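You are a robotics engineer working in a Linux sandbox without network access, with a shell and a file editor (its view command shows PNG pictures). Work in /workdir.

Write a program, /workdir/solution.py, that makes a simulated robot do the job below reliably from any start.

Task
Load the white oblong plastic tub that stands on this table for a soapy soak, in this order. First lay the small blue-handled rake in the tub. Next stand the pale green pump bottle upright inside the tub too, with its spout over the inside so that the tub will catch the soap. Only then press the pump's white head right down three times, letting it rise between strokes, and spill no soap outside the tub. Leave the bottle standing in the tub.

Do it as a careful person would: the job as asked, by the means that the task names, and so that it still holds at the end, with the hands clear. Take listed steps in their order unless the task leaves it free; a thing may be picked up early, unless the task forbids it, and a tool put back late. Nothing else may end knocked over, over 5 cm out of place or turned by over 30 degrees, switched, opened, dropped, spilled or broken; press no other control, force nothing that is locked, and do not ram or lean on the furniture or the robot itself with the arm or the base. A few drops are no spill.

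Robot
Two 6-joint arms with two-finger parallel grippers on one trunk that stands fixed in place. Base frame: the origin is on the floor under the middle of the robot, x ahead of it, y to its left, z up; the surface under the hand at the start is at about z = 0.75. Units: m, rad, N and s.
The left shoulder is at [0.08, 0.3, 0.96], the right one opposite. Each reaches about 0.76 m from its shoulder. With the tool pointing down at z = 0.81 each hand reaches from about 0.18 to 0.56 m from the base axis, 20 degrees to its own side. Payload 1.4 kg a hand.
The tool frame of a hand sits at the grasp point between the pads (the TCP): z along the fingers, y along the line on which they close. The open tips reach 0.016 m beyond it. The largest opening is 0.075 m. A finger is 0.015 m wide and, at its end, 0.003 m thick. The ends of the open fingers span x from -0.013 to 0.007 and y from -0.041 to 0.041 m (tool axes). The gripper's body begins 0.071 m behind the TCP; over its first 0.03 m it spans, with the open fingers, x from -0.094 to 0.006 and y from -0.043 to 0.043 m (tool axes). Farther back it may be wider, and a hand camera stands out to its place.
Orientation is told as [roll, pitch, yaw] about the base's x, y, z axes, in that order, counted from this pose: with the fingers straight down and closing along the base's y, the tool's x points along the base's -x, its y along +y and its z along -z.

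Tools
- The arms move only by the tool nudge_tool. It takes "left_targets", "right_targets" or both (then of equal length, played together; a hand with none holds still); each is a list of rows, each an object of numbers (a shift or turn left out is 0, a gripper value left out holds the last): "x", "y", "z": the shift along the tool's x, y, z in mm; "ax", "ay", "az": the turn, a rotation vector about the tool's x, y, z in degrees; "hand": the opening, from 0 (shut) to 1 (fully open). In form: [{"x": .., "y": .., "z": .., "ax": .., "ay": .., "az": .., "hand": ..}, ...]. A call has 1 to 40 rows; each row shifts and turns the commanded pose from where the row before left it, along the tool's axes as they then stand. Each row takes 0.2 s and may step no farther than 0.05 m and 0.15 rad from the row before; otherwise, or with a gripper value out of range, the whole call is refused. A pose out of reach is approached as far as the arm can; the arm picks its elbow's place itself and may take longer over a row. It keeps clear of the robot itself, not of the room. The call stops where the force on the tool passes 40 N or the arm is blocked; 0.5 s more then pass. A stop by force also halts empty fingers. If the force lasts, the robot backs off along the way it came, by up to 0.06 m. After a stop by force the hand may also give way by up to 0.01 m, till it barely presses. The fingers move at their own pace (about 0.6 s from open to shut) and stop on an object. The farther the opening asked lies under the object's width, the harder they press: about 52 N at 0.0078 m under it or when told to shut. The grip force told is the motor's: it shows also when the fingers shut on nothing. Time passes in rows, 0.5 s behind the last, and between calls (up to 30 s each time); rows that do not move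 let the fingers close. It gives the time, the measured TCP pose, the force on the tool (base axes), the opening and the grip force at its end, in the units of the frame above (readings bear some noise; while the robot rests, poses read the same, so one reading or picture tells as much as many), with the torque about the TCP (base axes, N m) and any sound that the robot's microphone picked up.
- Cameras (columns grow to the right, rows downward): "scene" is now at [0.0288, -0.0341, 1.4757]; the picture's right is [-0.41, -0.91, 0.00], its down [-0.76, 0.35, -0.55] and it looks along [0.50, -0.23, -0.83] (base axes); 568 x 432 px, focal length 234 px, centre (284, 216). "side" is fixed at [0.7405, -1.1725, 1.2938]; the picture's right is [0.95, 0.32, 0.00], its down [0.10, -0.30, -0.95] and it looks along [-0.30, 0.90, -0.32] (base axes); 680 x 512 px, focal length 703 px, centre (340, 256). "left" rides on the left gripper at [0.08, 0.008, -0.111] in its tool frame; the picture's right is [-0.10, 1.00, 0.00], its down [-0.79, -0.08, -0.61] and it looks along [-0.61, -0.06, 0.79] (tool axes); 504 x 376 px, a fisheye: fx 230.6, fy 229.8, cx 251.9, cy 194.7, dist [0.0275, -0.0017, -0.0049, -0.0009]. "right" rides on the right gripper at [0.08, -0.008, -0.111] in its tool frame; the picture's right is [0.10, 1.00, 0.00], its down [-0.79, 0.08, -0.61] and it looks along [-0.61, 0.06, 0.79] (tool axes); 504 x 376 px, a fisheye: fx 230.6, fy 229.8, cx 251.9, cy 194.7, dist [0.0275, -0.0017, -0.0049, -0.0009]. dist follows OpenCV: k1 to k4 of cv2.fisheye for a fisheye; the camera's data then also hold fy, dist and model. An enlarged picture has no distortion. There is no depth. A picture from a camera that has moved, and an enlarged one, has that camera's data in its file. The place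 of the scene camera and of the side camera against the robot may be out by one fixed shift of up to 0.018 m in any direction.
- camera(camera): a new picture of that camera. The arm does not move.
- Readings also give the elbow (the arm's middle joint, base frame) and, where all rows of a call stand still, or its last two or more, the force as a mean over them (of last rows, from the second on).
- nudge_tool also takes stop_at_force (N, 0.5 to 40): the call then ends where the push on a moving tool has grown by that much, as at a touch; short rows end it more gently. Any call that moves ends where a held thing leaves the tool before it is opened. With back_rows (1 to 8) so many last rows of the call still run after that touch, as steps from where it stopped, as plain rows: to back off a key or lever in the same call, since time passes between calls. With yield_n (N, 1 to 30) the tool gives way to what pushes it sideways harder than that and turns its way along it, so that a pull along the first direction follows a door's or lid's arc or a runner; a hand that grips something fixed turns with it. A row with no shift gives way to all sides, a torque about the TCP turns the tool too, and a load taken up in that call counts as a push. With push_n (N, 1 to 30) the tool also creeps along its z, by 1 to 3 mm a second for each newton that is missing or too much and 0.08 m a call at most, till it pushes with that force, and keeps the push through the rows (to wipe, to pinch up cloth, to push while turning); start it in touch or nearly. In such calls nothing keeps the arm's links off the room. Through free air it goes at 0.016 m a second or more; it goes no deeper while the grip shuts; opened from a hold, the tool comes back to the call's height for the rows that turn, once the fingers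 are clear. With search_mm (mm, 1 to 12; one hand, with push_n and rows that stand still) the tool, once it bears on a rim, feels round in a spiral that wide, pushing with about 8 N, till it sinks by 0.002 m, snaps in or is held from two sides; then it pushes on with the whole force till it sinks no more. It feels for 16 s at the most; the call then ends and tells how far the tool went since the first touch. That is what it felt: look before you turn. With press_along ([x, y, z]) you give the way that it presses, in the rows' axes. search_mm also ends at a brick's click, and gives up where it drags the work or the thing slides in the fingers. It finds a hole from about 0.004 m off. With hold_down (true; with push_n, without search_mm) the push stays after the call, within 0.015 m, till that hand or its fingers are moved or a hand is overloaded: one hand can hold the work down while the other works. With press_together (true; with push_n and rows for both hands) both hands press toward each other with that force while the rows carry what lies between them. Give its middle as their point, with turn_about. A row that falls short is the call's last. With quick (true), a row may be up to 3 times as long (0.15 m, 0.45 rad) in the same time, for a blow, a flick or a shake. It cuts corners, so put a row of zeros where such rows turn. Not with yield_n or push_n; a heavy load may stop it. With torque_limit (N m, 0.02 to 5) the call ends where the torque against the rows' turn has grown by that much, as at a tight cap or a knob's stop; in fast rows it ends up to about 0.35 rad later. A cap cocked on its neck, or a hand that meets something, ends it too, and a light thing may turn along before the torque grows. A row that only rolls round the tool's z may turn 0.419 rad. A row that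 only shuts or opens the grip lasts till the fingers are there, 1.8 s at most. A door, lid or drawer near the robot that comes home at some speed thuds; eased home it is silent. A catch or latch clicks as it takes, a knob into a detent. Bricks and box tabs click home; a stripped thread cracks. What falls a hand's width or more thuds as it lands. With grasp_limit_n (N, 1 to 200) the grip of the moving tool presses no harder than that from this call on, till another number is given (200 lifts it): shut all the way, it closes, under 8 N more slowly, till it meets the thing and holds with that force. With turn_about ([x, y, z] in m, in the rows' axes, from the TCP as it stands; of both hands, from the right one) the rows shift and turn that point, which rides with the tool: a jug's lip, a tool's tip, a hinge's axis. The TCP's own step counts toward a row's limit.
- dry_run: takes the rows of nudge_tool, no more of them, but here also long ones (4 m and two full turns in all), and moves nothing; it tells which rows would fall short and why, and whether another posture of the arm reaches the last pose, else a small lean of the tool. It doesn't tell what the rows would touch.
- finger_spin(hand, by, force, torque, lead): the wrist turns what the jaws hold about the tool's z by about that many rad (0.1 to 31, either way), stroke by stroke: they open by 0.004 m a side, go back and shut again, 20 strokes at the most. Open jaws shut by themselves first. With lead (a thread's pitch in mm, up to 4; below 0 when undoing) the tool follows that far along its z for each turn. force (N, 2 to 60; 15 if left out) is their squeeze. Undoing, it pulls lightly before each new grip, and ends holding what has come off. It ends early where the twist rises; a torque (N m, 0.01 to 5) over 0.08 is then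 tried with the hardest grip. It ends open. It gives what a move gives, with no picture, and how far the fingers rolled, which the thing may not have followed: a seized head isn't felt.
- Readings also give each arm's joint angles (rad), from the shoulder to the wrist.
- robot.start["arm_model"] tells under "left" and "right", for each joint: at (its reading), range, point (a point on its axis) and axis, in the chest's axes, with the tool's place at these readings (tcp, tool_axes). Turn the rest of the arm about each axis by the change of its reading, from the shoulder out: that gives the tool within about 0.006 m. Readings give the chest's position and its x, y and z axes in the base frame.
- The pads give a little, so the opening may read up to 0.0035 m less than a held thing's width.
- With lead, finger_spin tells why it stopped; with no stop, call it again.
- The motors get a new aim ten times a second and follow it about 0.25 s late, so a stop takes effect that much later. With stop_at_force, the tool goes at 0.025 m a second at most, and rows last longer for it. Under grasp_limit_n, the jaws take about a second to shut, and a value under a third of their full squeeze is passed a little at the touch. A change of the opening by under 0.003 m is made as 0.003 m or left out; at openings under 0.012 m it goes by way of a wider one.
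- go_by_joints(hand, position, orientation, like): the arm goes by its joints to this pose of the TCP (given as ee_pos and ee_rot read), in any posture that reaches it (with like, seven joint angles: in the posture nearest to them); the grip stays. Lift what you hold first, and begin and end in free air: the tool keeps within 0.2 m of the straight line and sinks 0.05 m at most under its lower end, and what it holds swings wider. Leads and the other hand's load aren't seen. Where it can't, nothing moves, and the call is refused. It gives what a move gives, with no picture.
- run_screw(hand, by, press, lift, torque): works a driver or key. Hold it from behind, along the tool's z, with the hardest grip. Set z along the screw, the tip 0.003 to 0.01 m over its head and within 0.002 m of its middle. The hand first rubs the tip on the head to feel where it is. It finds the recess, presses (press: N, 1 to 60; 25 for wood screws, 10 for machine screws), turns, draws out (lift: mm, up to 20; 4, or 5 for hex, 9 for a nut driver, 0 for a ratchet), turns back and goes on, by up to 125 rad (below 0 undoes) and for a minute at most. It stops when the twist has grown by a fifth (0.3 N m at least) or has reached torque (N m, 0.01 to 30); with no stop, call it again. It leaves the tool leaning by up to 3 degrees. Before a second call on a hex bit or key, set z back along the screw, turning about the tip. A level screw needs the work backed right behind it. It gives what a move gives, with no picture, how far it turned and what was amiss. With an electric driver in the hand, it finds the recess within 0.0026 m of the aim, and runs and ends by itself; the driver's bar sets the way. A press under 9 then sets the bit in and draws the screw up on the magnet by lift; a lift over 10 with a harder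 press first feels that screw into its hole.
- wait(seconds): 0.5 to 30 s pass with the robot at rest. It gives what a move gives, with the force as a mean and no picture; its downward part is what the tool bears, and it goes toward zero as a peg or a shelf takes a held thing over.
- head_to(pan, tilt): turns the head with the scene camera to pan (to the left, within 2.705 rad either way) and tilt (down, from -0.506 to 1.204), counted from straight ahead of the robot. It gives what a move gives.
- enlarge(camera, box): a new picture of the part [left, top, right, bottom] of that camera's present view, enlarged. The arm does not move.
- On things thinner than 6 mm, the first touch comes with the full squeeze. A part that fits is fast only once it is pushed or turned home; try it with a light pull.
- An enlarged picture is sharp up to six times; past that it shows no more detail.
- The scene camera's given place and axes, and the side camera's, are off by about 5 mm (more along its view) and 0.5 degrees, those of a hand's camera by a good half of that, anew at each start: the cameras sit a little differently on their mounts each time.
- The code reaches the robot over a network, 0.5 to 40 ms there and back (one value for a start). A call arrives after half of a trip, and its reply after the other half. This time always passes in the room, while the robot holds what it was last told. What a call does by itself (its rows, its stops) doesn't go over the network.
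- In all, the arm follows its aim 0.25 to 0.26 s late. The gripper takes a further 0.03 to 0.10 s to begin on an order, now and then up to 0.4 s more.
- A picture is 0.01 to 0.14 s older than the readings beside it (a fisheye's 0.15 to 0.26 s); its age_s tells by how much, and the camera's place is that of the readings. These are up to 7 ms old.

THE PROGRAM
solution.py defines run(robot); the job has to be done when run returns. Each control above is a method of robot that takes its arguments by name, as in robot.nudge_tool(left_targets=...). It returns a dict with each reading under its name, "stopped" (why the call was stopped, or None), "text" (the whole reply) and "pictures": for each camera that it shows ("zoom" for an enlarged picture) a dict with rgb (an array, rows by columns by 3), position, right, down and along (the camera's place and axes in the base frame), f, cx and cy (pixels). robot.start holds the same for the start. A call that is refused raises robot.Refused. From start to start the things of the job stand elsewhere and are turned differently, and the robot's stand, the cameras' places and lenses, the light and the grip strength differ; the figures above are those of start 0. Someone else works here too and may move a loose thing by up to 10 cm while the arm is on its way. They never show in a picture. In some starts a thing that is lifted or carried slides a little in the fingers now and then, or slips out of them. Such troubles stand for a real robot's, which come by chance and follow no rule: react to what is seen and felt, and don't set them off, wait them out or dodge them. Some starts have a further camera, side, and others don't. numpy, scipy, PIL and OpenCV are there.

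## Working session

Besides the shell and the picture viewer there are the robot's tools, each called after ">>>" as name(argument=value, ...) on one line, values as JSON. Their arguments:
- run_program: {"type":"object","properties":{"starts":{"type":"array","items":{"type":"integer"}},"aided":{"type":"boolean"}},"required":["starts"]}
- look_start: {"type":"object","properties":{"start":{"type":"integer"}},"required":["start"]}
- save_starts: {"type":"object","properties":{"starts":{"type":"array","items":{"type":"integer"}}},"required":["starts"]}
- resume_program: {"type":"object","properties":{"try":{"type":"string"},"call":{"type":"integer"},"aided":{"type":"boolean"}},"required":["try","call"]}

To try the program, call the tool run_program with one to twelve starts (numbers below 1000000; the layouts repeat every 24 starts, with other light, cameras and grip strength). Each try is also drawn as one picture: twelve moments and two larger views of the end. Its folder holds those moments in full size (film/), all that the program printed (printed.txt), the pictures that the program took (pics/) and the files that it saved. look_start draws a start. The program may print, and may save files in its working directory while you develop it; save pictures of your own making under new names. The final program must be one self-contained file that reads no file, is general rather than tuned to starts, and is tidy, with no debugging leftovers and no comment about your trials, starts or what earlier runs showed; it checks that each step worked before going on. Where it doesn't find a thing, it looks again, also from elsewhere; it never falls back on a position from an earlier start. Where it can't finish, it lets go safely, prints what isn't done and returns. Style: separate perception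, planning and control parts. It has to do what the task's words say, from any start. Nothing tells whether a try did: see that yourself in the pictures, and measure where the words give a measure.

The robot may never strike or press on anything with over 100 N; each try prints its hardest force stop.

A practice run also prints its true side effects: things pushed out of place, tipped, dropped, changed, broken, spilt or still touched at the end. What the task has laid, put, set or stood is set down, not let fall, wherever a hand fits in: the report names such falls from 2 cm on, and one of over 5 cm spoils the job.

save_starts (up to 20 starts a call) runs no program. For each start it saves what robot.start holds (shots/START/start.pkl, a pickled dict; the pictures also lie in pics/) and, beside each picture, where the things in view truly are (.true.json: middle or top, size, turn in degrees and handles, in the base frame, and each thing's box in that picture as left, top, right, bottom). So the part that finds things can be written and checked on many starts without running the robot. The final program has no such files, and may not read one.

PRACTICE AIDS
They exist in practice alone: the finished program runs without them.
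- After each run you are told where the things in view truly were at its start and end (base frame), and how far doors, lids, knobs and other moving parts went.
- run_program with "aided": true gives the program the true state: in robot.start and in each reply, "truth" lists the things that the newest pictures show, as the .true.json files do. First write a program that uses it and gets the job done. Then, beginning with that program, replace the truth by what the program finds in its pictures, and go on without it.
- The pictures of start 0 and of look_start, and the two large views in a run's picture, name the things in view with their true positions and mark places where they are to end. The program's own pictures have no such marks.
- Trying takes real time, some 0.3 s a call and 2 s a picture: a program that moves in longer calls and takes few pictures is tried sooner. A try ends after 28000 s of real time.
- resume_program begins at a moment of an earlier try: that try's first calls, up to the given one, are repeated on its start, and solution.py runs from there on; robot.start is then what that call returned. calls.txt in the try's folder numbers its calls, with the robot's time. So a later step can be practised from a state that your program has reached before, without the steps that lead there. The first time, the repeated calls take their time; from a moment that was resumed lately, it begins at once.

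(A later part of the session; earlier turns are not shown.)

```bash
cd /workdir; cat > summ.py <<'E'
import pickle,json,glob
for s in range(40):
    d=pickle.load(open(f'shots/{s}/start.pkl','rb'))
    th={}
    for f in glob.glob(f'shots/{s}/pics/*.true.json'):
        for t in json.load(open(f))['things']:
            th.setdefault(t['name'],{}).update(t)
    r=th.get('brush-cleaning rake',{});t=th.get('soaking tub',{});b=th.get('refill pump bottle',{});p=th.get("refill bottle's pump",{})
    print(s,'R',r.get('centre'),r.get('yaw'),'T',t.get('centre'),t.get('yaw'),'B',b.get('centre'),b.get('yaw'),'P',p.get('centre'),p.get('handles'),d['head pan, tilt'],d['left_ee_pos'],list(d['pictures']))
    print('   ',r.get('size'),t.get('size'),b.get('size'),[ (k,v.get('centre')[:2]) for k,v in th.items() if 'drawer' not in k and k not in('brush-cleaning rake','soaking tub','refill pump bottle',"refill bottle's pump")])
E
python3 summ.py
```

```text
0 R [0.431, 0.147, 0.757] 34.0 T [0.48, -0.223, 0.787] -36.0 B [0.492, -0.005, 0.813] -69.0 P [0.482, -0.009, 0.909] [[0.492, -0.005, 0.921]] [-0.426, 0.988] [0.3976, 0.2995, 0.8856] ['scene', 'right', 'left', 'side']
    [0.122, 0.038, 0.014] [0.27, 0.15, 0.075] [0.075, 0.056, 0.127] [('sponge', [0.65, 0.35]), ('old toothbrush', [0.66, 0.115]), ('lilac hairbrush', [0.706, 0.26]), ('hair dryer plug', [0.678, 0.575]), ('plastic cup', [0.805, 0.35]), ('mint hairbrush', [0.776, -0.398]), ('flat hair tangle', [0.817, -0.395])]
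1 R [0.366, 0.2, 0.757] -24.0 T [0.442, -0.165, 0.787] -124.0 B [0.489, 0.057, 0.813] 173.0 P [0.49, 0.068, 0.909] [[0.489, 0.057, 0.921]] [-0.07, 0.934] [0.3979, 0.303, 0.8856] ['scene', 'right', 'left', 'side']
    [0.122, 0.038, 0.014] [0.27, 0.15, 0.075] [0.075, 0.056, 0.127] [('sponge', [0.6, 0.4]), ('old toothbrush', [0.61, 0.165]), ('lilac hairbrush', [0.656, 0.31]), ('mint hairbrush', [0.726, -0.348]), ('plastic cup', [0.755, 0.4]), ('flat hair tangle', [0.767, -0.345]), ('pink hairbrush', [0.729, -0.468]), ('hair dryer plug', [0.628, 0.625])]
2 R [0.421, 0.188, 0.757] -179.0 T [0.466, -0.207, 0.787] -116.0 B [0.444, 0.052, 0.813] 166.0 P [0.447, 0.063, 0.909] [[0.444, 0.052, 0.921]] [0.171, 1.138] [0.3982, 0.3017, 0.8854] ['scene', 'right', 'left', 'side']
    [0.122, 0.038, 0.014] [0.27, 0.15, 0.075] [0.075, 0.056, 0.127] [('sponge', [0.6, 0.4]), ('old toothbrush', [0.61, 0.165]), ('lilac hairbrush', [0.656, 0.31]), ('mint hairbrush', [0.726, -0.348]), ('plastic cup', [0.755, 0.4]), ('flat hair tangle', [0.767, -0.345]), ('pink hairbrush', [0.729, -0.468]), ('hair dryer plug', [0.628, 0.625])]
3 R [0.399, 0.31, 0.757] 151.0 T [0.437, -0.144, 0.787] -22.0 B [0.451, 0.112, 0.813] -172.0 P [0.45, 0.123, 0.909] [[0.451, 0.112, 0.921]] [0.086, 1.0] [0.3974, 0.3026, 0.8845] ['scene', 'right', 'left', 'side']
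    [0.122, 0.038, 0.014] [0.27, 0.15, 0.075] [0.075, 0.056, 0.127] [('old toothbrush', [0.61, 0.215]), ('sponge', [0.6, 0.45]), ('lilac hairbrush', [0.656, 0.36]), ('mint hairbrush', [0.726, -0.298]), ('flat hair tangle', [0.767, -0.295]), ('pink hairbrush', [0.729, -0.418]), ('plastic cup', [0.755, 0.45]), ('long hair tangle', [0.774, -0.417])]
4 R [0.357, 0.262, 0.757] 5.0 T [0.441, -0.205, 0.787] -178.0 B [0.465, 0.052, 0.813] 172.0 P [0.467, 0.063, 0.909] [[0.465, 0.052, 0.921]] [-0.302, 0.984] [0.3975, 0.2989, 0.8852] ['scene', 'right', 'left', 'side']
    [0.122, 0.038, 0.014] [0.27, 0.15, 0.075] [0.075, 0.056, 0.127] [('old toothbrush', [0.61, 0.215]), ('sponge', [0.6, 0.45]), ('lilac hairbrush', [0.656, 0.36]), ('mint hairbrush', [0.726, -0.298]), ('flat hair tangle', [0.767, -0.295]), ('pink hairbrush', [0.729, -0.418]), ('plastic cup', [0.755, 0.45]), ('long hair tangle', [0.774, -0.417])]
5 R [0.449, 0.231, 0.757] 88.0 T [0.464, -0.238, 0.787] -84.0 B [0.428, 0.054, 0.813] 68.0 P [0.438, 0.05, 0.909] [[0.428, 0.054, 0.921]] [0.005, 1.086] [0.3984, 0.3034, 0.8853] ['scene', 'right', 'left', 'side']
    [0.122, 0.038, 0.014] [0.27, 0.15, 0.075] [0.075, 0.056, 0.127] [('sponge', [0.6, 0.35]), ('old toothbrush', [0.61, 0.115]), ('lilac hairbrush', [0.656, 0.26]), ('hair dryer plug', [0.628, 0.575]), ('plastic cup', [0.755, 0.35]), ('mint hairbrush', [0.726, -0.398]), ('flat hair tangle', [0.767, -0.395]), ('pink hairbrush', [0.729, -0.518])]
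6 R [0.469, 0.31, 0.757] 68.0 T [0.483, -0.128, 0.787] -145.0 B [0.47, 0.155, 0.813] -1.0 P [0.47, 0.144, 0.909] [[0.47, 0.155, 0.921]] [-0.068, 1.035] [0.3976, 0.3002, 0.8853] ['scene', 'right', 'left', 'side']
    [0.122, 0.038, 0.014] [0.27, 0.15, 0.075] [0.075, 0.056, 0.127] [('old toothbrush', [0.66, 0.215]), ('sponge', [0.65, 0.45]), ('lilac hairbrush', [0.706, 0.36]), ('mint hairbrush', [0.776, -0.298]), ('pink hairbrush', [0.779, -0.418]), ('flat hair tangle', [0.817, -0.295]), ('plastic cup', [0.805, 0.45])]
7 R [0.402, 0.214, 0.757] -49.0 T [0.495, -0.188, 0.787] 7.0 B [0.485, 0.032, 0.813] -150.0 P [0.479, 0.042, 0.909] [[0.485, 0.032, 0.921]] [-0.094, 0.929] [0.397, 0.299, 0.8857] ['scene', 'right', 'left', 'side']
    [0.122, 0.038, 0.014] [0.27, 0.15, 0.075] [0.075, 0.056, 0.127] [('sponge', [0.65, 0.4]), ('old toothbrush', [0.66, 0.165]), ('lilac hairbrush', [0.706, 0.31]), ('mint hairbrush', [0.776, -0.348]), ('plastic cup', [0.805, 0.4]), ('flat hair tangle', [0.817, -0.345]), ('hair dryer plug', [0.678, 0.625]), ('pink hairbrush', [0.779, -0.468])]
8 R [0.376, 0.04, 0.757] -173.0 T [0.518, -0.177, 0.787] 160.0 B [0.54, 0.05, 0.813] -60.0 P [0.53, 0.045, 0.909] [[0.54, 0.05, 0.921]] [-0.209, 0.951] [0.3968, 0.2999, 0.885] ['scene', 'right', 'left', 'side']
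    [0.122, 0.038, 0.014] [0.27, 0.15, 0.075] [0.075, 0.056, 0.127] [('sponge', [0.65, 0.4]), ('old toothbrush', [0.66, 0.165]), ('lilac hairbrush', [0.706, 0.31]), ('mint hairbrush', [0.776, -0.348]), ('plastic cup', [0.805, 0.4]), ('flat hair tangle', [0.817, -0.345]), ('hair dryer plug', [0.678, 0.625]), ('pink hairbrush', [0.779, -0.468])]
9 R [0.313, 0.159, 0.757] -100.0 T [0.406, -0.22, 0.787] -80.0 B [0.414, 0.067, 0.813] 53.0 P [0.423, 0.06, 0.909] [[0.414, 0.067, 0.921]] [-0.412, 1.152] [0.3993, 0.3012, 0.8858] ['scene', 'right', 'left', 'side']
    [0.122, 0.038, 0.014] [0.27, 0.15, 0.075] [0.075, 0.056, 0.127] [('sponge', [0.55, 0.4]), ('old toothbrush', [0.56, 0.165]), ('lilac hairbrush', [0.606, 0.31]), ('mint hairbrush', [0.676, -0.348]), ('plastic cup', [0.705, 0.4]), ('flat hair tangle', [0.717, -0.345]), ('pink hairbrush', [0.679, -0.468]), ('round hair tangle', [0.756, -0.338]), ('hair dryer plug', [0.578, 0.625])]
10 R [0.431, 0.257, 0.757] 150.0 T [0.439, -0.18, 0.787] 132.0 B [0.459, 0.034, 0.813] 56.0 P [0.468, 0.028, 0.909] [[0.459, 0.034, 0.921]] [-0.003, 0.911] [0.3965, 0.2993, 0.8852] ['scene', 'right', 'left', 'side']
    [0.122, 0.038, 0.014] [0.27, 0.15, 0.075] [0.075, 0.056, 0.127] [('sponge', [0.6, 0.4]), ('old toothbrush', [0.61, 0.165]), ('lilac hairbrush', [0.656, 0.31]), ('mint hairbrush', [0.726, -0.348]), ('plastic cup', [0.755, 0.4]), ('flat hair tangle', [0.767, -0.345]), ('pink hairbrush', [0.729, -0.468]), ('hair dryer plug', [0.628, 0.625])]
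11 R [0.46, 0.273, 0.757] -170.0 T [0.511, -0.086, 0.787] -158.0 B [0.498, 0.137, 0.813] -120.0 P [0.488, 0.143, 0.909] [[0.498, 0.137, 0.921]] [0.309, 1.04] [0.3975, 0.303, 0.885] ['scene', 'right', 'left', 'side']
    [0.122, 0.038, 0.014] [0.27, 0.15, 0.075] [0.075, 0.056, 0.127] [('old toothbrush', [0.66, 0.215]), ('sponge', [0.65, 0.45]), ('lilac hairbrush', [0.706, 0.36]), ('mint hairbrush', [0.776, -0.298]), ('flat hair tangle', [0.817, -0.295]), ('pink hairbrush', [0.779, -0.418]), ('plastic cup', [0.805, 0.45])]
12 R [0.328, 0.082, 0.757] 83.0 T [0.418, -0.152, 0.787] -20.0 B [0.411, 0.166, 0.813] 5.0 P [0.412, 0.155, 0.909] [[0.411, 0.166, 0.921]] [0.154, 1.084] [0.3964, 0.3031, 0.885] ['scene', 'right', 'left', 'side']
    [0.122, 0.038, 0.014] [0.27, 0.15, 0.075] [0.075, 0.056, 0.127] [('sponge', [0.55, 0.4]), ('old toothbrush', [0.56, 0.165]), ('lilac hairbrush', [0.606, 0.31]), ('mint hairbrush', [0.676, -0.348]), ('plastic cup', [0.705, 0.4]), ('flat hair tangle', [0.717, -0.345]), ('pink hairbrush', [0.679, -0.468]), ('round hair tangle', [0.756, -0.338]), ('hair dryer plug', [0.578, 0.625])]
13 R [0.31, 0.135, 0.757] 77.0 T [0.397, -0.119, 0.787] 134.0 B [0.407, 0.169, 0.813] -28.0 P [0.402, 0.159, 0.909] [[0.407, 0.169, 0.921]] [-0.023, 1.201] [0.3984, 0.3031, 0.8853] ['scene', 'right', 'left', 'side']
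    [0.122, 0.038, 0.014] [0.27, 0.15, 0.075] [0.075, 0.056, 0.127] [('old toothbrush', [0.56, 0.215]), ('sponge', [0.55, 0.45]), ('lilac hairbrush', [0.606, 0.36]), ('mint hairbrush', [0.676, -0.298]), ('flat hair tangle', [0.717, -0.295]), ('pink hairbrush', [0.679, -0.418]), ('plastic cup', [0.705, 0.45]), ('long hair tangle', [0.724, -0.417])]
14 R [0.289, 0.098, 0.757] -161.0 T [0.418, -0.138, 0.787] 110.0 B [0.426, 0.074, 0.813] 137.0 P [0.434, 0.082, 0.909] [[0.426, 0.074, 0.921]] [-0.234, 1.187] [0.3969, 0.3028, 0.8856] ['scene', 'right', 'left', 'side']
    [0.122, 0.038, 0.014] [0.27, 0.15, 0.075] [0.075, 0.056, 0.127] [('sponge', [0.55, 0.4]), ('old toothbrush', [0.56, 0.165]), ('lilac hairbrush', [0.606, 0.31]), ('mint hairbrush', [0.676, -0.348]), ('plastic cup', [0.705, 0.4]), ('flat hair tangle', [0.717, -0.345]), ('pink hairbrush', [0.679, -0.468]), ('round hair tangle', [0.756, -0.338]), ('hair dryer plug', [0.578, 0.625])]
15 R [0.357, 0.047, 0.757] -57.0 T [0.49, -0.155, 0.787] -7.0 B [0.509, 0.025, 0.813] 91.0 P [0.52, 0.025, 0.909] [[0.509, 0.025, 0.921]] [0.225, 0.89] [0.3975, 0.3025, 0.885] ['scene', 'right', 'left', 'side']
    [0.122, 0.038, 0.014] [0.27, 0.15, 0.075] [0.075, 0.056, 0.127] [('sponge', [0.65, 0.35]), ('old toothbrush', [0.66, 0.115]), ('lilac hairbrush', [0.706, 0.26]), ('hair dryer plug', [0.678, 0.575]), ('plastic cup', [0.805, 0.35]), ('mint hairbrush', [0.776, -0.398])]
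16 R [0.325, 0.199, 0.757] -152.0 T [0.434, -0.145, 0.787] 46.0 B [0.442, 0.087, 0.813] -155.0 P [0.437, 0.097, 0.909] [[0.442, 0.087, 0.921]] [0.113, 1.138] [0.3976, 0.3016, 0.886] ['scene', 'right', 'left', 'side']
    [0.122, 0.038, 0.014] [0.27, 0.15, 0.075] [0.075, 0.056, 0.127] [('sponge', [0.6, 0.4]), ('old toothbrush', [0.61, 0.165]), ('lilac hairbrush', [0.656, 0.31]), ('mint hairbrush', [0.726, -0.348]), ('plastic cup', [0.755, 0.4]), ('flat hair tangle', [0.767, -0.345]), ('pink hairbrush', [0.729, -0.468]), ('hair dryer plug', [0.628, 0.625])]
17 R [0.361, 0.07, 0.757] -178.0 T [0.449, -0.283, 0.787] -180.0 B [0.484, -0.003, 0.813] 152.0 P [0.489, 0.007, 0.909] [[0.484, -0.003, 0.921]] [0.024, 1.124] [0.3956, 0.3007, 0.8861] ['scene', 'right', 'left', 'side']
    [0.122, 0.038, 0.014] [0.27, 0.15, 0.075] [0.075, 0.056, 0.127] [('sponge', [0.6, 0.35]), ('old toothbrush', [0.61, 0.115]), ('lilac hairbrush', [0.656, 0.26]), ('hair dryer plug', [0.628, 0.575]), ('plastic cup', [0.755, 0.35]), ('mint hairbrush', [0.726, -0.398]), ('flat hair tangle', [0.767, -0.395]), ('pink hairbrush', [0.729, -0.518])]
18 R [0.345, 0.174, 0.757] 105.0 T [0.412, -0.158, 0.787] 27.0 B [0.417, 0.028, 0.813] 35.0 P [0.423, 0.019, 0.909] [[0.417, 0.028, 0.921]] [0.202, 1.005] [0.3977, 0.3001, 0.8856] ['scene', 'right', 'left', 'side']
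    [0.122, 0.038, 0.014] [0.27, 0.15, 0.075] [0.075, 0.056, 0.127] [('sponge', [0.55, 0.4]), ('old toothbrush', [0.56, 0.165]), ('lilac hairbrush', [0.606, 0.31]), ('mint hairbrush', [0.676, -0.348]), ('plastic cup', [0.705, 0.4]), ('flat hair tangle', [0.717, -0.345]), ('pink hairbrush', [0.679, -0.468]), ('round hair tangle', [0.756, -0.338]), ('hair dryer plug', [0.578, 0.625])]
19 R [0.351, 0.122, 0.757] -22.0 T [0.461, -0.145, 0.787] 179.0 B [0.495, 0.03, 0.813] -4.0 P [0.494, 0.019, 0.909] [[0.495, 0.03, 0.921]] [0.175, 1.068] [0.3977, 0.2997, 0.8853] ['scene', 'right', 'left', 'side']
    [0.122, 0.038, 0.014] [0.27, 0.15, 0.075] [0.075, 0.056, 0.127] [('sponge', [0.6, 0.4]), ('old toothbrush', [0.61, 0.165]), ('lilac hairbrush', [0.656, 0.31]), ('mint hairbrush', [0.726, -0.348]), ('plastic cup', [0.755, 0.4]), ('pink hairbrush', [0.729, -0.468]), ('hair dryer plug', [0.628, 0.625]), ('round hair tangle', [0.806, -0.338])]
20 R [0.433, 0.248, 0.757] -18.0 T [0.435, -0.117, 0.787] -158.0 B [0.402, 0.141, 0.813] -117.0 P [0.392, 0.146, 0.909] [[0.402, 0.141, 0.921]] [0.302, 1.201] [0.3938, 0.3002, 0.8906] ['scene', 'right', 'left', 'side']
    [0.122, 0.038, 0.014] [0.27, 0.15, 0.075] [0.075, 0.056, 0.127] [('old toothbrush', [0.61, 0.215]), ('sponge', [0.6, 0.45]), ('lilac hairbrush', [0.656, 0.36]), ('mint hairbrush', [0.726, -0.298]), ('flat hair tangle', [0.767, -0.295]), ('pink hairbrush', [0.729, -0.418]), ('plastic cup', [0.755, 0.45]), ('long hair tangle', [0.774, -0.417])]
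21 R [0.312, 0.169, 0.757] -96.0 T [0.442, -0.122, 0.787] 142.0 B [0.401, 0.089, 0.813] 95.0 P [0.412, 0.09, 0.909] [[0.401, 0.089, 0.921]] [-0.08, 1.061] [0.3979, 0.3029, 0.8848] ['scene', 'right', 'left', 'side']
    [0.122, 0.038, 0.014] [0.27, 0.15, 0.075] [0.075, 0.056, 0.127] [('old toothbrush', [0.61, 0.215]), ('sponge', [0.6, 0.45]), ('lilac hairbrush', [0.656, 0.36]), ('mint hairbrush', [0.726, -0.298]), ('flat hair tangle', [0.767, -0.295]), ('pink hairbrush', [0.729, -0.418]), ('plastic cup', [0.755, 0.45]), ('long hair tangle', [0.774, -0.417])]
22 R [0.343, 0.275, 0.757] 91.0 T [0.466, -0.088, 0.787] -1.0 B [0.503, 0.099, 0.813] -22.0 P [0.499, 0.089, 0.909] [[0.503, 0.099, 0.921]] [0.351, 1.037] [0.3971, 0.2995, 0.8857] ['scene', 'right', 'left', 'side']
    [0.122, 0.038, 0.014] [0.27, 0.15, 0.075] [0.075, 0.056, 0.127] [('old toothbrush', [0.61, 0.215]), ('sponge', [0.6, 0.45]), ('lilac hairbrush', [0.656, 0.36]), ('mint hairbrush', [0.726, -0.298]), ('flat hair tangle', [0.767, -0.295]), ('pink hairbrush', [0.729, -0.418]), ('plastic cup', [0.755, 0.45]), ('long hair tangle', [0.774, -0.417])]
23 R [0.44, 0.26, 0.757] 2.0 T [0.436, -0.067, 0.787] -1.0 B [0.433, 0.119, 0.813] 118.0 P [0.443, 0.124, 0.909] [[0.433, 0.119, 0.921]] [-0.201, 1.194] [0.3975, 0.2988, 0.8865] ['scene', 'right', 'left', 'side']
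    [0.122, 0.038, 0.014] [0.27, 0.15, 0.075] [0.075, 0.056, 0.127] [('sponge', [0.6, 0.4]), ('old toothbrush', [0.61, 0.165]), ('lilac hairbrush', [0.656, 0.31]), ('mint hairbrush', [0.726, -0.348]), ('plastic cup', [0.755, 0.4]), ('flat hair tangle', [0.767, -0.345]), ('pink hairbrush', [0.729, -0.468]), ('hair dryer plug', [0.628, 0.625])]
24 R [0.431, 0.147, 0.757] 34.0 T [0.48, -0.223, 0.787] -36.0 B [0.492, -0.005, 0.813] -69.0 P [0.482, -0.009, 0.909] [[0.492, -0.005, 0.921]] [-0.202, 1.136] [0.3977, 0.2975, 0.885] ['scene', 'right', 'left', 'side']
    [0.122, 0.038, 0.014] [0.27, 0.15, 0.075] [0.075, 0.056, 0.127] [('sponge', [0.65, 0.35]), ('old toothbrush', [0.66, 0.115]), ('lilac hairbrush', [0.706, 0.26]), ('hair dryer plug', [0.678, 0.575]), ('plastic cup', [0.805, 0.35]), ('mint hairbrush', [0.776, -0.398]), ('flat hair tangle', [0.817, -0.395])]
25 R [0.366, 0.2, 0.757] -24.0 T [0.442, -0.165, 0.787] -124.0 B [0.489, 0.057, 0.813] 173.0 P [0.49, 0.068, 0.909] [[0.489, 0.057, 0.921]] [0.182, 1.124] [0.3979, 0.3008, 0.8847] ['scene', 'right', 'left', 'side']
    [0.122, 0.038, 0.014] [0.27, 0.15, 0.075] [0.075, 0.056, 0.127] [('sponge', [0.6, 0.4]), ('old toothbrush', [0.61, 0.165]), ('lilac hairbrush', [0.656, 0.31]), ('mint hairbrush', [0.726, -0.348]), ('plastic cup', [0.755, 0.4]), ('pink hairbrush', [0.729, -0.468]), ('hair dryer plug', [0.628, 0.625]), ('round hair tangle', [0.806, -0.338])]
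26 R [0.421, 0.188, 0.757] -179.0 T [0.466, -0.207, 0.787] -116.0 B [0.444, 0.052, 0.813] 166.0 P [0.447, 0.063, 0.909] [[0.444, 0.052, 0.921]] [-0.435, 1.175] [0.3981, 0.2983, 0.8856] ['scene', 'right', 'left', 'side']
    [0.122, 0.038, 0.014] [0.27, 0.15, 0.075] [0.075, 0.056, 0.127] [('sponge', [0.6, 0.4]), ('old toothbrush', [0.61, 0.165]), ('lilac hairbrush', [0.656, 0.31]), ('mint hairbrush', [0.726, -0.348]), ('plastic cup', [0.755, 0.4]), ('flat hair tangle', [0.767, -0.345]), ('pink hairbrush', [0.729, -0.468]), ('hair dryer plug', [0.628, 0.625])]
27 R [0.399, 0.31, 0.757] 151.0 T [0.437, -0.144, 0.787] -22.0 B [0.451, 0.112, 0.813] -172.0 P [0.45, 0.123, 0.909] [[0.451, 0.112, 0.921]] [-0.112, 1.176] [0.3977, 0.3025, 0.886] ['scene', 'right', 'left', 'side']
    [0.122, 0.038, 0.014] [0.27, 0.15, 0.075] [0.075, 0.056, 0.127] [('old toothbrush', [0.61, 0.215]), ('sponge', [0.6, 0.45]), ('lilac hairbrush', [0.656, 0.36]), ('mint hairbrush', [0.726, -0.298]), ('flat hair tangle', [0.767, -0.295]), ('pink hairbrush', [0.729, -0.418]), ('plastic cup', [0.755, 0.45]), ('long hair tangle', [0.774, -0.417])]
28 R [0.357, 0.262, 0.757] 5.0 T [0.441, -0.205, 0.787] -178.0 B [0.465, 0.052, 0.813] 172.0 P [0.467, 0.063, 0.909] [[0.465, 0.052, 0.921]] [-0.119, 1.011] [0.3976, 0.2996, 0.8853] ['scene', 'right', 'left', 'side']
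    [0.122, 0.038, 0.014] [0.27, 0.15, 0.075] [0.075, 0.056, 0.127] [('old toothbrush', [0.61, 0.215]), ('sponge', [0.6, 0.45]), ('lilac hairbrush', [0.656, 0.36]), ('mint hairbrush', [0.726, -0.298]), ('flat hair tangle', [0.767, -0.295]), ('pink hairbrush', [0.729, -0.418]), ('plastic cup', [0.755, 0.45]), ('long hair tangle', [0.774, -0.417])]
29 R [0.449, 0.231, 0.757] 88.0 T [0.464, -0.238, 0.787] -84.0 B [0.428, 0.054, 0.813] 68.0 P [0.438, 0.05, 0.909] [[0.428, 0.054, 0.921]] [0.091, 0.983] [0.3981, 0.3036, 0.885] ['scene', 'right', 'left', 'side']
    [0.122, 0.038, 0.014] [0.27, 0.15, 0.075] [0.075, 0.056, 0.127] [('sponge', [0.6, 0.35]), ('old toothbrush', [0.61, 0.115]), ('lilac hairbrush', [0.656, 0.26]), ('hair dryer plug', [0.628, 0.575]), ('plastic cup', [0.755, 0.35]), ('mint hairbrush', [0.726, -0.398]), ('flat hair tangle', [0.767, -0.395]), ('pink hairbrush', [0.729, -0.518])]
30 R [0.469, 0.31, 0.757] 68.0 T [0.483, -0.128, 0.787] -145.0 B [0.47, 0.155, 0.813] -1.0 P [0.47, 0.144, 0.909] [[0.47, 0.155, 0.921]] [-0.002, 1.018] [0.3976, 0.2997, 0.8859] ['scene', 'right', 'left', 'side']
    [0.122, 0.038, 0.014] [0.27, 0.15, 0.075] [0.075, 0.056, 0.127] [('old toothbrush', [0.66, 0.215]), ('sponge', [0.65, 0.45]), ('lilac hairbrush', [0.706, 0.36]), ('mint hairbrush', [0.776, -0.298]), ('pink hairbrush', [0.779, -0.418]), ('flat hair tangle', [0.817, -0.295]), ('plastic cup', [0.805, 0.45])]
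31 R [0.402, 0.214, 0.757] -49.0 T [0.495, -0.188, 0.787] 7.0 B [0.485, 0.032, 0.813] -150.0 P [0.479, 0.042, 0.909] [[0.485, 0.032, 0.921]] [0.141, 1.033] [0.3973, 0.2988, 0.8851] ['scene', 'right', 'left', 'side']
    [0.122, 0.038, 0.014] [0.27, 0.15, 0.075] [0.075, 0.056, 0.127] [('sponge', [0.65, 0.4]), ('old toothbrush', [0.66, 0.165]), ('lilac hairbrush', [0.706, 0.31]), ('mint hairbrush', [0.776, -0.348]), ('plastic cup', [0.805, 0.4]), ('hair dryer plug', [0.678, 0.625]), ('pink hairbrush', [0.779, -0.468])]
32 R [0.376, 0.04, 0.757] -173.0 T [0.518, -0.177, 0.787] 160.0 B [0.54, 0.05, 0.813] -60.0 P [0.53, 0.045, 0.909] [[0.54, 0.05, 0.921]] [-0.038, 0.941] [0.3976, 0.3005, 0.8858] ['scene', 'right', 'left', 'side']
    [0.122, 0.038, 0.014] [0.27, 0.15, 0.075] [0.075, 0.056, 0.127] [('sponge', [0.65, 0.4]), ('old toothbrush', [0.66, 0.165]), ('lilac hairbrush', [0.706, 0.31]), ('mint hairbrush', [0.776, -0.348]), ('plastic cup', [0.805, 0.4]), ('flat hair tangle', [0.817, -0.345]), ('hair dryer plug', [0.678, 0.625]), ('pink hairbrush', [0.779, -0.468])]
33 R [0.313, 0.159, 0.757] -100.0 T [0.406, -0.22, 0.787] -80.0 B [0.414, 0.067, 0.813] 53.0 P [0.423, 0.06, 0.909] [[0.414, 0.067, 0.921]] [0.017, 1.093] [0.399, 0.3012, 0.8845] ['scene', 'right', 'left', 'side']
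    [0.122, 0.038, 0.014] [0.27, 0.15, 0.075] [0.075, 0.056, 0.127] [('sponge', [0.55, 0.4]), ('old toothbrush', [0.56, 0.165]), ('lilac hairbrush', [0.606, 0.31]), ('mint hairbrush', [0.676, -0.348]), ('plastic cup', [0.705, 0.4]), ('flat hair tangle', [0.717, -0.345]), ('pink hairbrush', [0.679, -0.468]), ('round hair tangle', [0.756, -0.338]), ('hair dryer plug', [0.578, 0.625])]
34 R [0.431, 0.257, 0.757] 150.0 T [0.439, -0.18, 0.787] 132.0 B [0.459, 0.034, 0.813] 56.0 P [0.468, 0.028, 0.909] [[0.459, 0.034, 0.921]] [0.152, 1.105] [0.3964, 0.3002, 0.8854] ['scene', 'right', 'left', 'side']
    [0.122, 0.038, 0.014] [0.27, 0.15, 0.075] [0.075, 0.056, 0.127] [('sponge', [0.6, 0.4]), ('old toothbrush', [0.61, 0.165]), ('lilac hairbrush', [0.656, 0.31]), ('mint hairbrush', [0.726, -0.348]), ('plastic cup', [0.755, 0.4]), ('flat hair tangle', [0.767, -0.345]), ('pink hairbrush', [0.729, -0.468]), ('hair dryer plug', [0.628, 0.625])]
35 R [0.46, 0.273, 0.757] -170.0 T [0.511, -0.086, 0.787] -158.0 B [0.498, 0.137, 0.813] -120.0 P [0.488, 0.143, 0.909] [[0.498, 0.137, 0.921]] [0.12, 1.086] [0.3974, 0.2968, 0.8864] ['scene', 'right', 'left', 'side']
    [0.122, 0.038, 0.014] [0.27, 0.15, 0.075] [0.075, 0.056, 0.127] [('old toothbrush', [0.66, 0.215]), ('sponge', [0.65, 0.45]), ('lilac hairbrush', [0.706, 0.36]), ('mint hairbrush', [0.776, -0.298]), ('flat hair tangle', [0.817, -0.295]), ('pink hairbrush', [0.779, -0.418]), ('plastic cup', [0.805, 0.45])]
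36 R [0.328, 0.082, 0.757] 83.0 T [0.418, -0.152, 0.787] -20.0 B [0.411, 0.166, 0.813] 5.0 P [0.412, 0.155, 0.909] [[0.411, 0.166, 0.921]] [-0.197, 1.129] [0.397, 0.3009, 0.8857] ['scene', 'right', 'left', 'side']
    [0.122, 0.038, 0.014] [0.27, 0.15, 0.075] [0.075, 0.056, 0.127] [('sponge', [0.55, 0.4]), ('old toothbrush', [0.56, 0.165]), ('lilac hairbrush', [0.606, 0.31]), ('mint hairbrush', [0.676, -0.348]), ('plastic cup', [0.705, 0.4]), ('flat hair tangle', [0.717, -0.345]), ('pink hairbrush', [0.679, -0.468]), ('round hair tangle', [0.756, -0.338]), ('long hair tangle', [0.724, -0.467])]
37 R [0.31, 0.135, 0.757] 77.0 T [0.397, -0.119, 0.787] 134.0 B [0.407, 0.169, 0.813] -28.0 P [0.402, 0.159, 0.909] [[0.407, 0.169, 0.921]] [-0.264, 1.028] [0.3989, 0.3005, 0.8858] ['scene', 'right', 'left', 'side']
    [0.122, 0.038, 0.014] [0.27, 0.15, 0.075] [0.075, 0.056, 0.127] [('old toothbrush', [0.56, 0.215]), ('sponge', [0.55, 0.45]), ('lilac hairbrush', [0.606, 0.36]), ('mint hairbrush', [0.676, -0.298]), ('flat hair tangle', [0.717, -0.295]), ('pink hairbrush', [0.679, -0.418]), ('plastic cup', [0.705, 0.45]), ('long hair tangle', [0.724, -0.417])]
38 R [0.289, 0.098, 0.757] -161.0 T [0.418, -0.138, 0.787] 110.0 B [0.426, 0.074, 0.813] 137.0 P [0.434, 0.082, 0.909] [[0.426, 0.074, 0.921]] [0.117, 1.182] [0.3965, 0.3008, 0.8845] ['scene', 'right', 'left', 'side']
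    [0.122, 0.038, 0.014] [0.27, 0.15, 0.075] [0.075, 0.056, 0.127] [('sponge', [0.55, 0.4]), ('old toothbrush', [0.56, 0.165]), ('lilac hairbrush', [0.606, 0.31]), ('mint hairbrush', [0.676, -0.348]), ('plastic cup', [0.705, 0.4]), ('flat hair tangle', [0.717, -0.345]), ('pink hairbrush', [0.679, -0.468]), ('round hair tangle', [0.756, -0.338]), ('hair dryer plug', [0.578, 0.625])]
39 R [0.357, 0.047, 0.757] -57.0 T [0.49, -0.155, 0.787] -7.0 B [0.509, 0.025, 0.813] 91.0 P [0.52, 0.025, 0.909] [[0.509, 0.025, 0.921]] [0.049, 1.152] [0.3972, 0.2995, 0.8851] ['scene', 'right', 'left', 'side']
    [0.122, 0.038, 0.014] [0.27, 0.15, 0.075] [0.075, 0.056, 0.127] [('sponge', [0.65, 0.35]), ('old toothbrush', [0.66, 0.115]), ('lilac hairbrush', [0.706, 0.26]), ('hair dryer plug', [0.678, 0.575]), ('plastic cup', [0.805, 0.35]), ('mint hairbrush', [0.776, -0.398]), ('flat hair tangle', [0.817, -0.395])]
```

```bash
cd /workdir; mkdir -p v; cat > mont.py <<'E'
import sys,cv2,numpy as np
def mont(files,out,cols,scale=1.0,labels=None):
    ims=[cv2.imread(f) if isinstance(f,str) else f for f in files]
    h=max(i.shape[0] for i in ims);w=max(i.shape[1] for i in ims)
    rows=(len(ims)+cols-1)//cols
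    M=np.zeros((rows*h,cols*w,3),np.uint8)
    for k,i in enumerate(ims):
        i=i.copy()
        if labels: cv2.putText(i,str(labels[k]),(5,20),0,0.6,(0,255,255),1)
        M[k//cols*h:k//cols*h+i.shape[0],k%cols*w:k%cols*w+i.shape[1]]=i
    if scale!=1: M=cv2.resize(M,None,fx=scale,fy=scale,interpolation=cv2.INTER_AREA if scale<1 else cv2.INTER_CUBIC)
    cv2.imwrite(out,M)
if __name__=='__main__':
    mont(sys.argv[4:],sys.argv[1],int(sys.argv[2]),float(sys.argv[3]),[f.split('/')[-1] for f in sys.argv[4:]])
E
python3 -c "
from mont import *
mont([f'shots/{s}/pics/000_scene.png' for s in range(1,10)],'v/a.png',3,1,list(range(1,10)))
mont([f'shots/{s}/pics/000_side.png' for s in range(1,7)],'v/b.png',3,0.9,list(range(1,7)))
"
```

```text
(no output)
```

View /workdir/v/a.png

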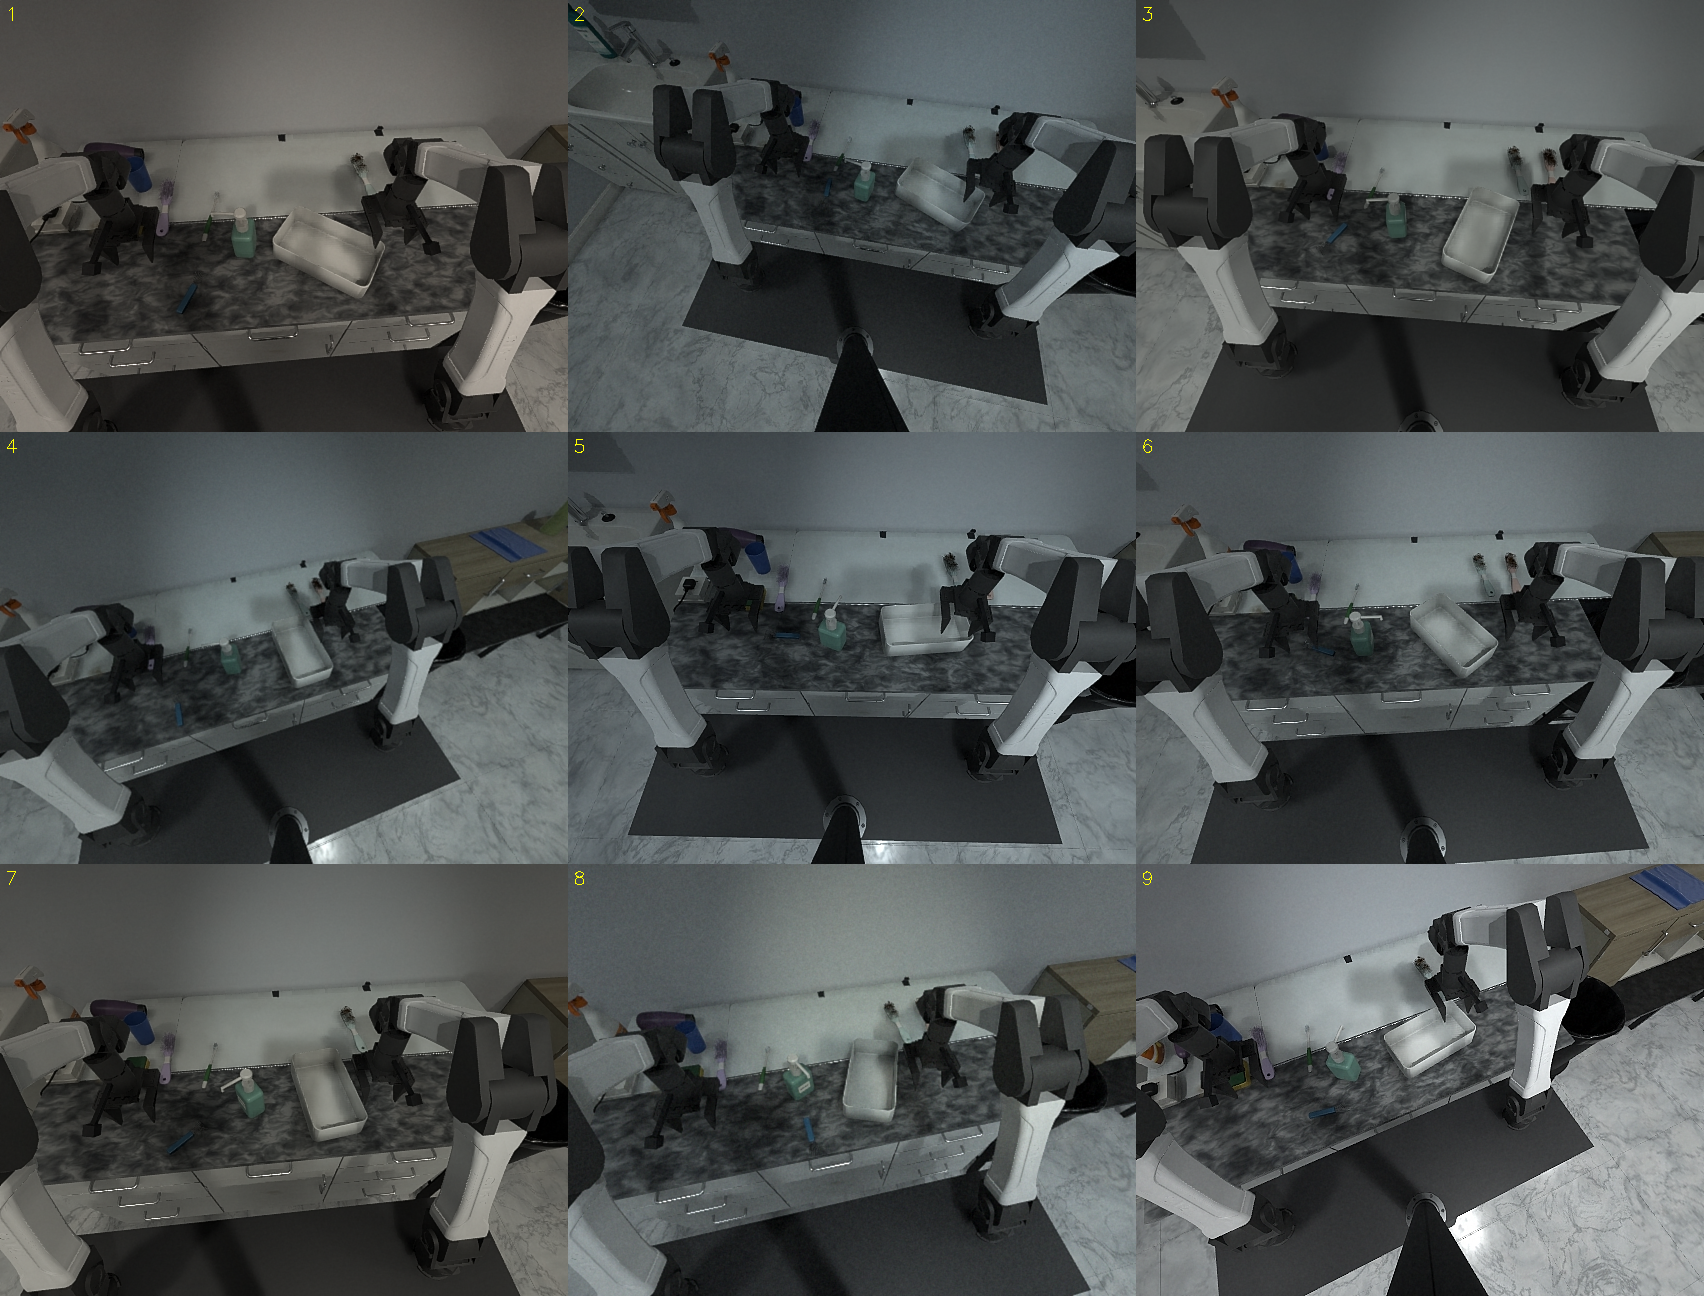

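View /workdir/v/b.png

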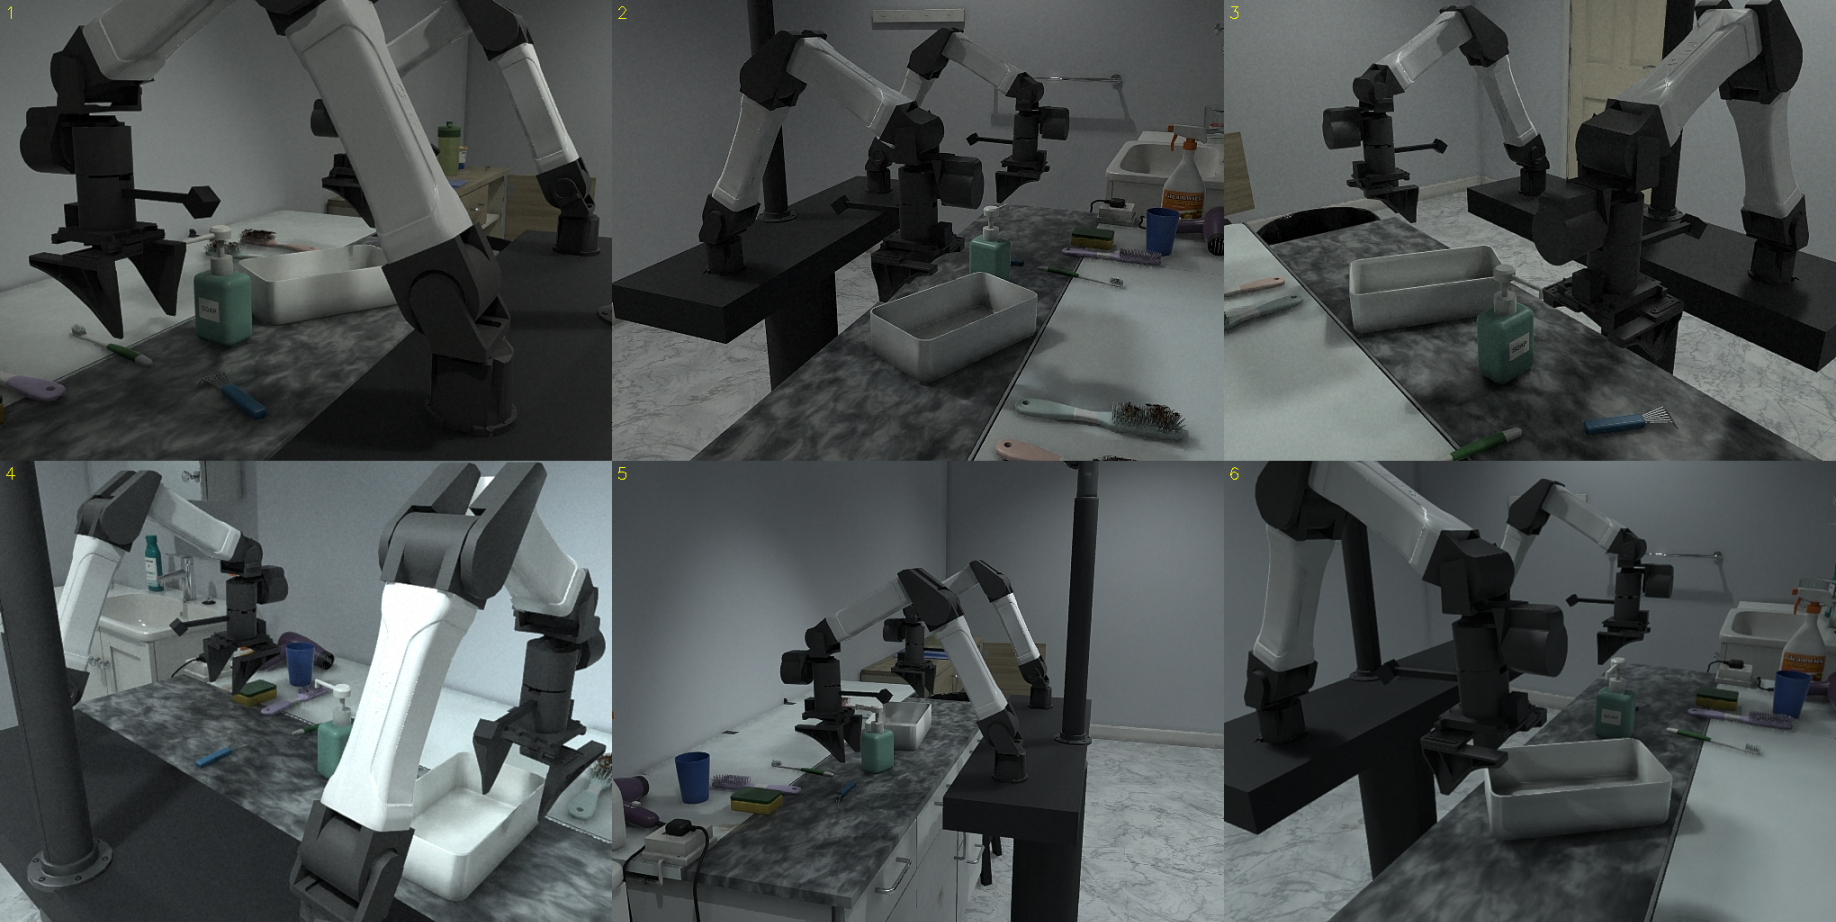

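```bash
cd /workdir; cat > solution.py <<'E'
import numpy as np, time, pickle
def proj(p,X):
    d=np.array(X)-p['position']
    return np.array([p['cx']+p['f']*d@p['right']/(d@p['along']),p['cy']+p['f']*d@p['down']/(d@p['along'])])
def run(robot):
    s=robot.start
    print(s.keys()); print([m for m in dir(robot) if not m.startswith('_')])
    T={t['name']:t for t in s['truth']}
    print(s['truth'])
    log=[]
    def z(cam,X,half):
        p=s['pictures'][cam]; c=proj(p,X)
        r=robot.enlarge(camera=cam,box=[int(c[0]-half*1.33),int(c[1]-half),int(c[0]+half*1.33),int(c[1]+half)])
        print(r['text'][:300]); print({k:{a:(b.shape if a=='rgb' else b) for a,b in v.items()} for k,v in r['pictures'].items()})
        log.append(r)
    b=np.array(T['refill pump bottle']['centre'])+[0,0,0.02]
    z('scene',b,36); z('side',b,80); z('side',b+[0,0,0.06],42)
    z('scene',T['brush-cleaning rake']['centre'],36); z('side',T['brush-cleaning rake']['centre'],45)
    z('scene',T['soaking tub']['centre'],54)
    z('side',np.array(s['left_ee_pos'])+[0,0,0.06],130)
    r=robot.nudge_tool(left_targets=[{'z':-30,'hand':0.4}]*2); print(r['text']); print(r.keys(), r['pictures'].keys()); log.append(r)
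    z('side',np.array(r['left_ee_pos'])+[0,0,0.06],130)
    r=robot.nudge_tool(left_targets=[{'az':22.5,'hand':0.0}]*4); print(r['text']); log.append(r)
    z('side',np.array(r['left_ee_pos'])+[0,0,0.06],130)
    r=robot.nudge_tool(left_targets=[{'hand':1.0}]*4); print(r['text']); log.append(r)
    z('side',np.array(r['left_ee_pos'])+[0,0,0.06],130)
    r=robot.dry_run(left_targets=[{'y':-300}]); print(r); 
    r=robot.camera(camera='left'); print(r['text']); log.append(r)
    r=robot.enlarge(camera='left',box=[126,94,378,282]); print(r['text']); log.append(r);print({k:{a:(b.shape if a=='rgb' else b) for a,b in v.items()} for k,v in r['pictures'].items()})
    r=robot.head_to(pan=0,tilt=1.05); print(r['text']); print(r['pictures'].keys()); log.append(r)
    pickle.dump(log,open('log.pkl','wb'))
E
```

```text
(no output)
```

>>> run_program(starts=[1], aided=true)

```text
start 1: the program crashed; ended at 0 s after 7 calls; force stops 0; side effects: none; picture: runs/003_start1/film.png
truly, at the start (base frame, m): brush-cleaning rake middle [0.366, 0.2, 0.757], turned -24.0 degrees; soaking tub top [0.442, -0.165, 0.753], turned -124.0 degrees; refill pump bottle middle [0.489, 0.057, 0.813], turned 173.0 degrees; refill bottle's pump middle [0.49, 0.068, 0.909], slid to -0.0 (shut 0.0, open 0.013); soaking tub middle [0.442, -0.165, 0.787], turned -124.0 degrees; sponge middle [0.6, 0.4, 0.766]; old toothbrush middle [0.61, 0.165, 0.758], turned -10.0 degrees; lilac hairbrush middle [0.656, 0.31, 0.764], turned 3.0 degrees; top left table drawer middle [0.456, 0.436, 0.619], slid to 0.0 (shut 0.0, open 0.344); top right table drawer middle [0.456, -0.444, 0.619], slid to 0.0 (shut 0.0, open 0.344); mint hairbrush middle [0.726, -0.348, 0.764], turned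 6.0 degrees; plastic cup middle [0.755, 0.4, 0.8], turned -90.0 degrees; flat hair tangle middle [0.767, -0.345, 0.782]; centre table drawer middle [0.456, -0.005, 0.618], slid to 0.0 (shut 0.0, open 0.344); pink hairbrush middle [0.729, -0.468, 0.764], turned -5.0 degrees; hair dryer plug middle [0.628, 0.625, 0.791], turned -90.0 degrees
truly, at the end (base frame, m): brush-cleaning rake middle [0.366, 0.2, 0.757], turned -24.0 degrees; soaking tub top [0.442, -0.165, 0.753], turned -124.0 degrees; refill pump bottle middle [0.489, 0.057, 0.813], turned 173.0 degrees; refill bottle's pump middle [0.49, 0.068, 0.909], slid to -0.0 (shut 0.0, open 0.013); soaking tub middle [0.442, -0.165, 0.787], turned -124.0 degrees; sponge middle [0.6, 0.4, 0.766]; old toothbrush middle [0.61, 0.165, 0.758], turned -10.0 degrees; lilac hairbrush middle [0.656, 0.31, 0.764], turned 3.0 degrees; top left table drawer middle [0.456, 0.436, 0.619], slid to 0.0 (shut 0.0, open 0.344); top right table drawer middle [0.456, -0.444, 0.619], slid to 0.0 (shut 0.0, open 0.344); mint hairbrush middle [0.726, -0.348, 0.764], turned 6.0 degrees; plastic cup middle [0.755, 0.4, 0.8], turned -90.0 degrees; flat hair tangle middle [0.767, -0.345, 0.782]; centre table drawer middle [0.456, -0.005, 0.618], slid to 0.0 (shut 0.0, open 0.344); pink hairbrush middle [0.729, -0.468, 0.764], turned -5.0 degrees; hair dryer plug middle [0.628, 0.625, 0.791], turned -90.0 degrees
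truly, parts that move: refill bottle's pump slides from 0 (shut) to 13 (open) mm: -0 at the start, -0 to -0 on the way, -0 at the end; top left table drawer slides from 0 (shut) to 344 (open) mm: 0 at the start, 0 to 0 on the way, 0 at the end; top right table drawer slides from 0 (shut) to 344 (open) mm: 0 at the start, 0 to 0 on the way, 0 at the end; centre table drawer slides from 0 (shut) to 344 (open) mm: 0 at the start, 0 to 0 on the way, 0 at the end
61, -0.595 ]), 'along': array([ 0.5936, -0.0415, -0.8037]), 'f': 1741.2, 'cx': 497.0, 'cy': 156.8, 'age_s': 0.127, 'rgb': (432, 568, 3)}}
3.19 times; it has an f, cx and cy of its own
{'zoom': {'position': array([-0.0676,  0.7657,  1.1122]), 'right': array([-0.8676, -0.4973,  0.    ]), 'down': array([-0.1042,  0.1817, -0.9778]), 'along': array([ 0.4862, -0.8483, -0.2095]), 'f': 2245.5, 'cx': 657.7, 'cy': 48.5, 'age_s': 0.116, 'rgb': (512, 680, 3)}}
6.09 times; it has an f, cx and cy of its own
{'zoom': {'position': array([-0.0676,  0.7657,  1.1122]), 'right': array([-0.8676, -0.4973,  0.    ]), 'down': array([-0.1042,  0.1817, -0.9778]), 'along': array([ 0.4862, -0.8483, -0.2095]), 'f': 4287.1, 'cx': 952.6, 'cy': 128.0, 'age_s': 0.136, 'rgb': (512, 680, 3)}}
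5.92 times; it has an f, cx and cy of its own
{'zoom': {'position': array([ 0.0402, -0.006 ,  1.4803]), 'right': array([-0.0698, -0.9976,  0.    ]), 'down': array([-0.8017,  0.0561, -0.595 ]), 'along': array([ 0.5936, -0.0415, -0.8037]), 'f': 1741.2, 'cx': 804.7, 'cy': -192.2, 'age_s': 0.131, 'rgb': (432, 568, 3)}}
5.67 times; it has an f, cx and cy of its own
{'zoom': {'position': array([-0.0676,  0.7657,  1.1122]), 'right': array([-0.8676, -0.4973,  0.    ]), 'down': array([-0.1042,  0.1817, -0.9778]), 'along': array([ 0.4862, -0.8483, -0.2095]), 'f': 3985.7, 'cx': 838.7, 'cy': -781.0, 'age_s': 0.119, 'rgb': (512, 680, 3)}}
3.97 times; it has an f, cx and cy of its own
{'zoom': {'position': array([ 0.0402, -0.006 ,  1.4803]), 'right': array([-0.0698, -0.9976,  0.    ]), 'down': array([-0.8017,  0.0561, -0.595 ]), 'along': array([ 0.5936, -0.0415, -0.8037]), 'f': 1168.9, 'cx': 95.3, 'cy': 100.8, 'age_s': 0.104, 'rgb': (432, 568, 3)}}
Traceback (most recent call last):
  File "solution.py", line 20, in run
    z('side',np.array(s['left_ee_pos'])+[0,0,0.06],130)
    ~^^^^^^^^^^^^^^^^^^^^^^^^^^^^^^^^^^^^^^^^^^^^^^^^^^
  File "solution.py", line 13, in z
    r=robot.enlarge(camera=cam,box=[int(c[0]-half*1.33),int(c[1]-half),int(c[0]+half*1.33),int(c[1]+half)])
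Refused: -19 is not a number from 0 to 680
```

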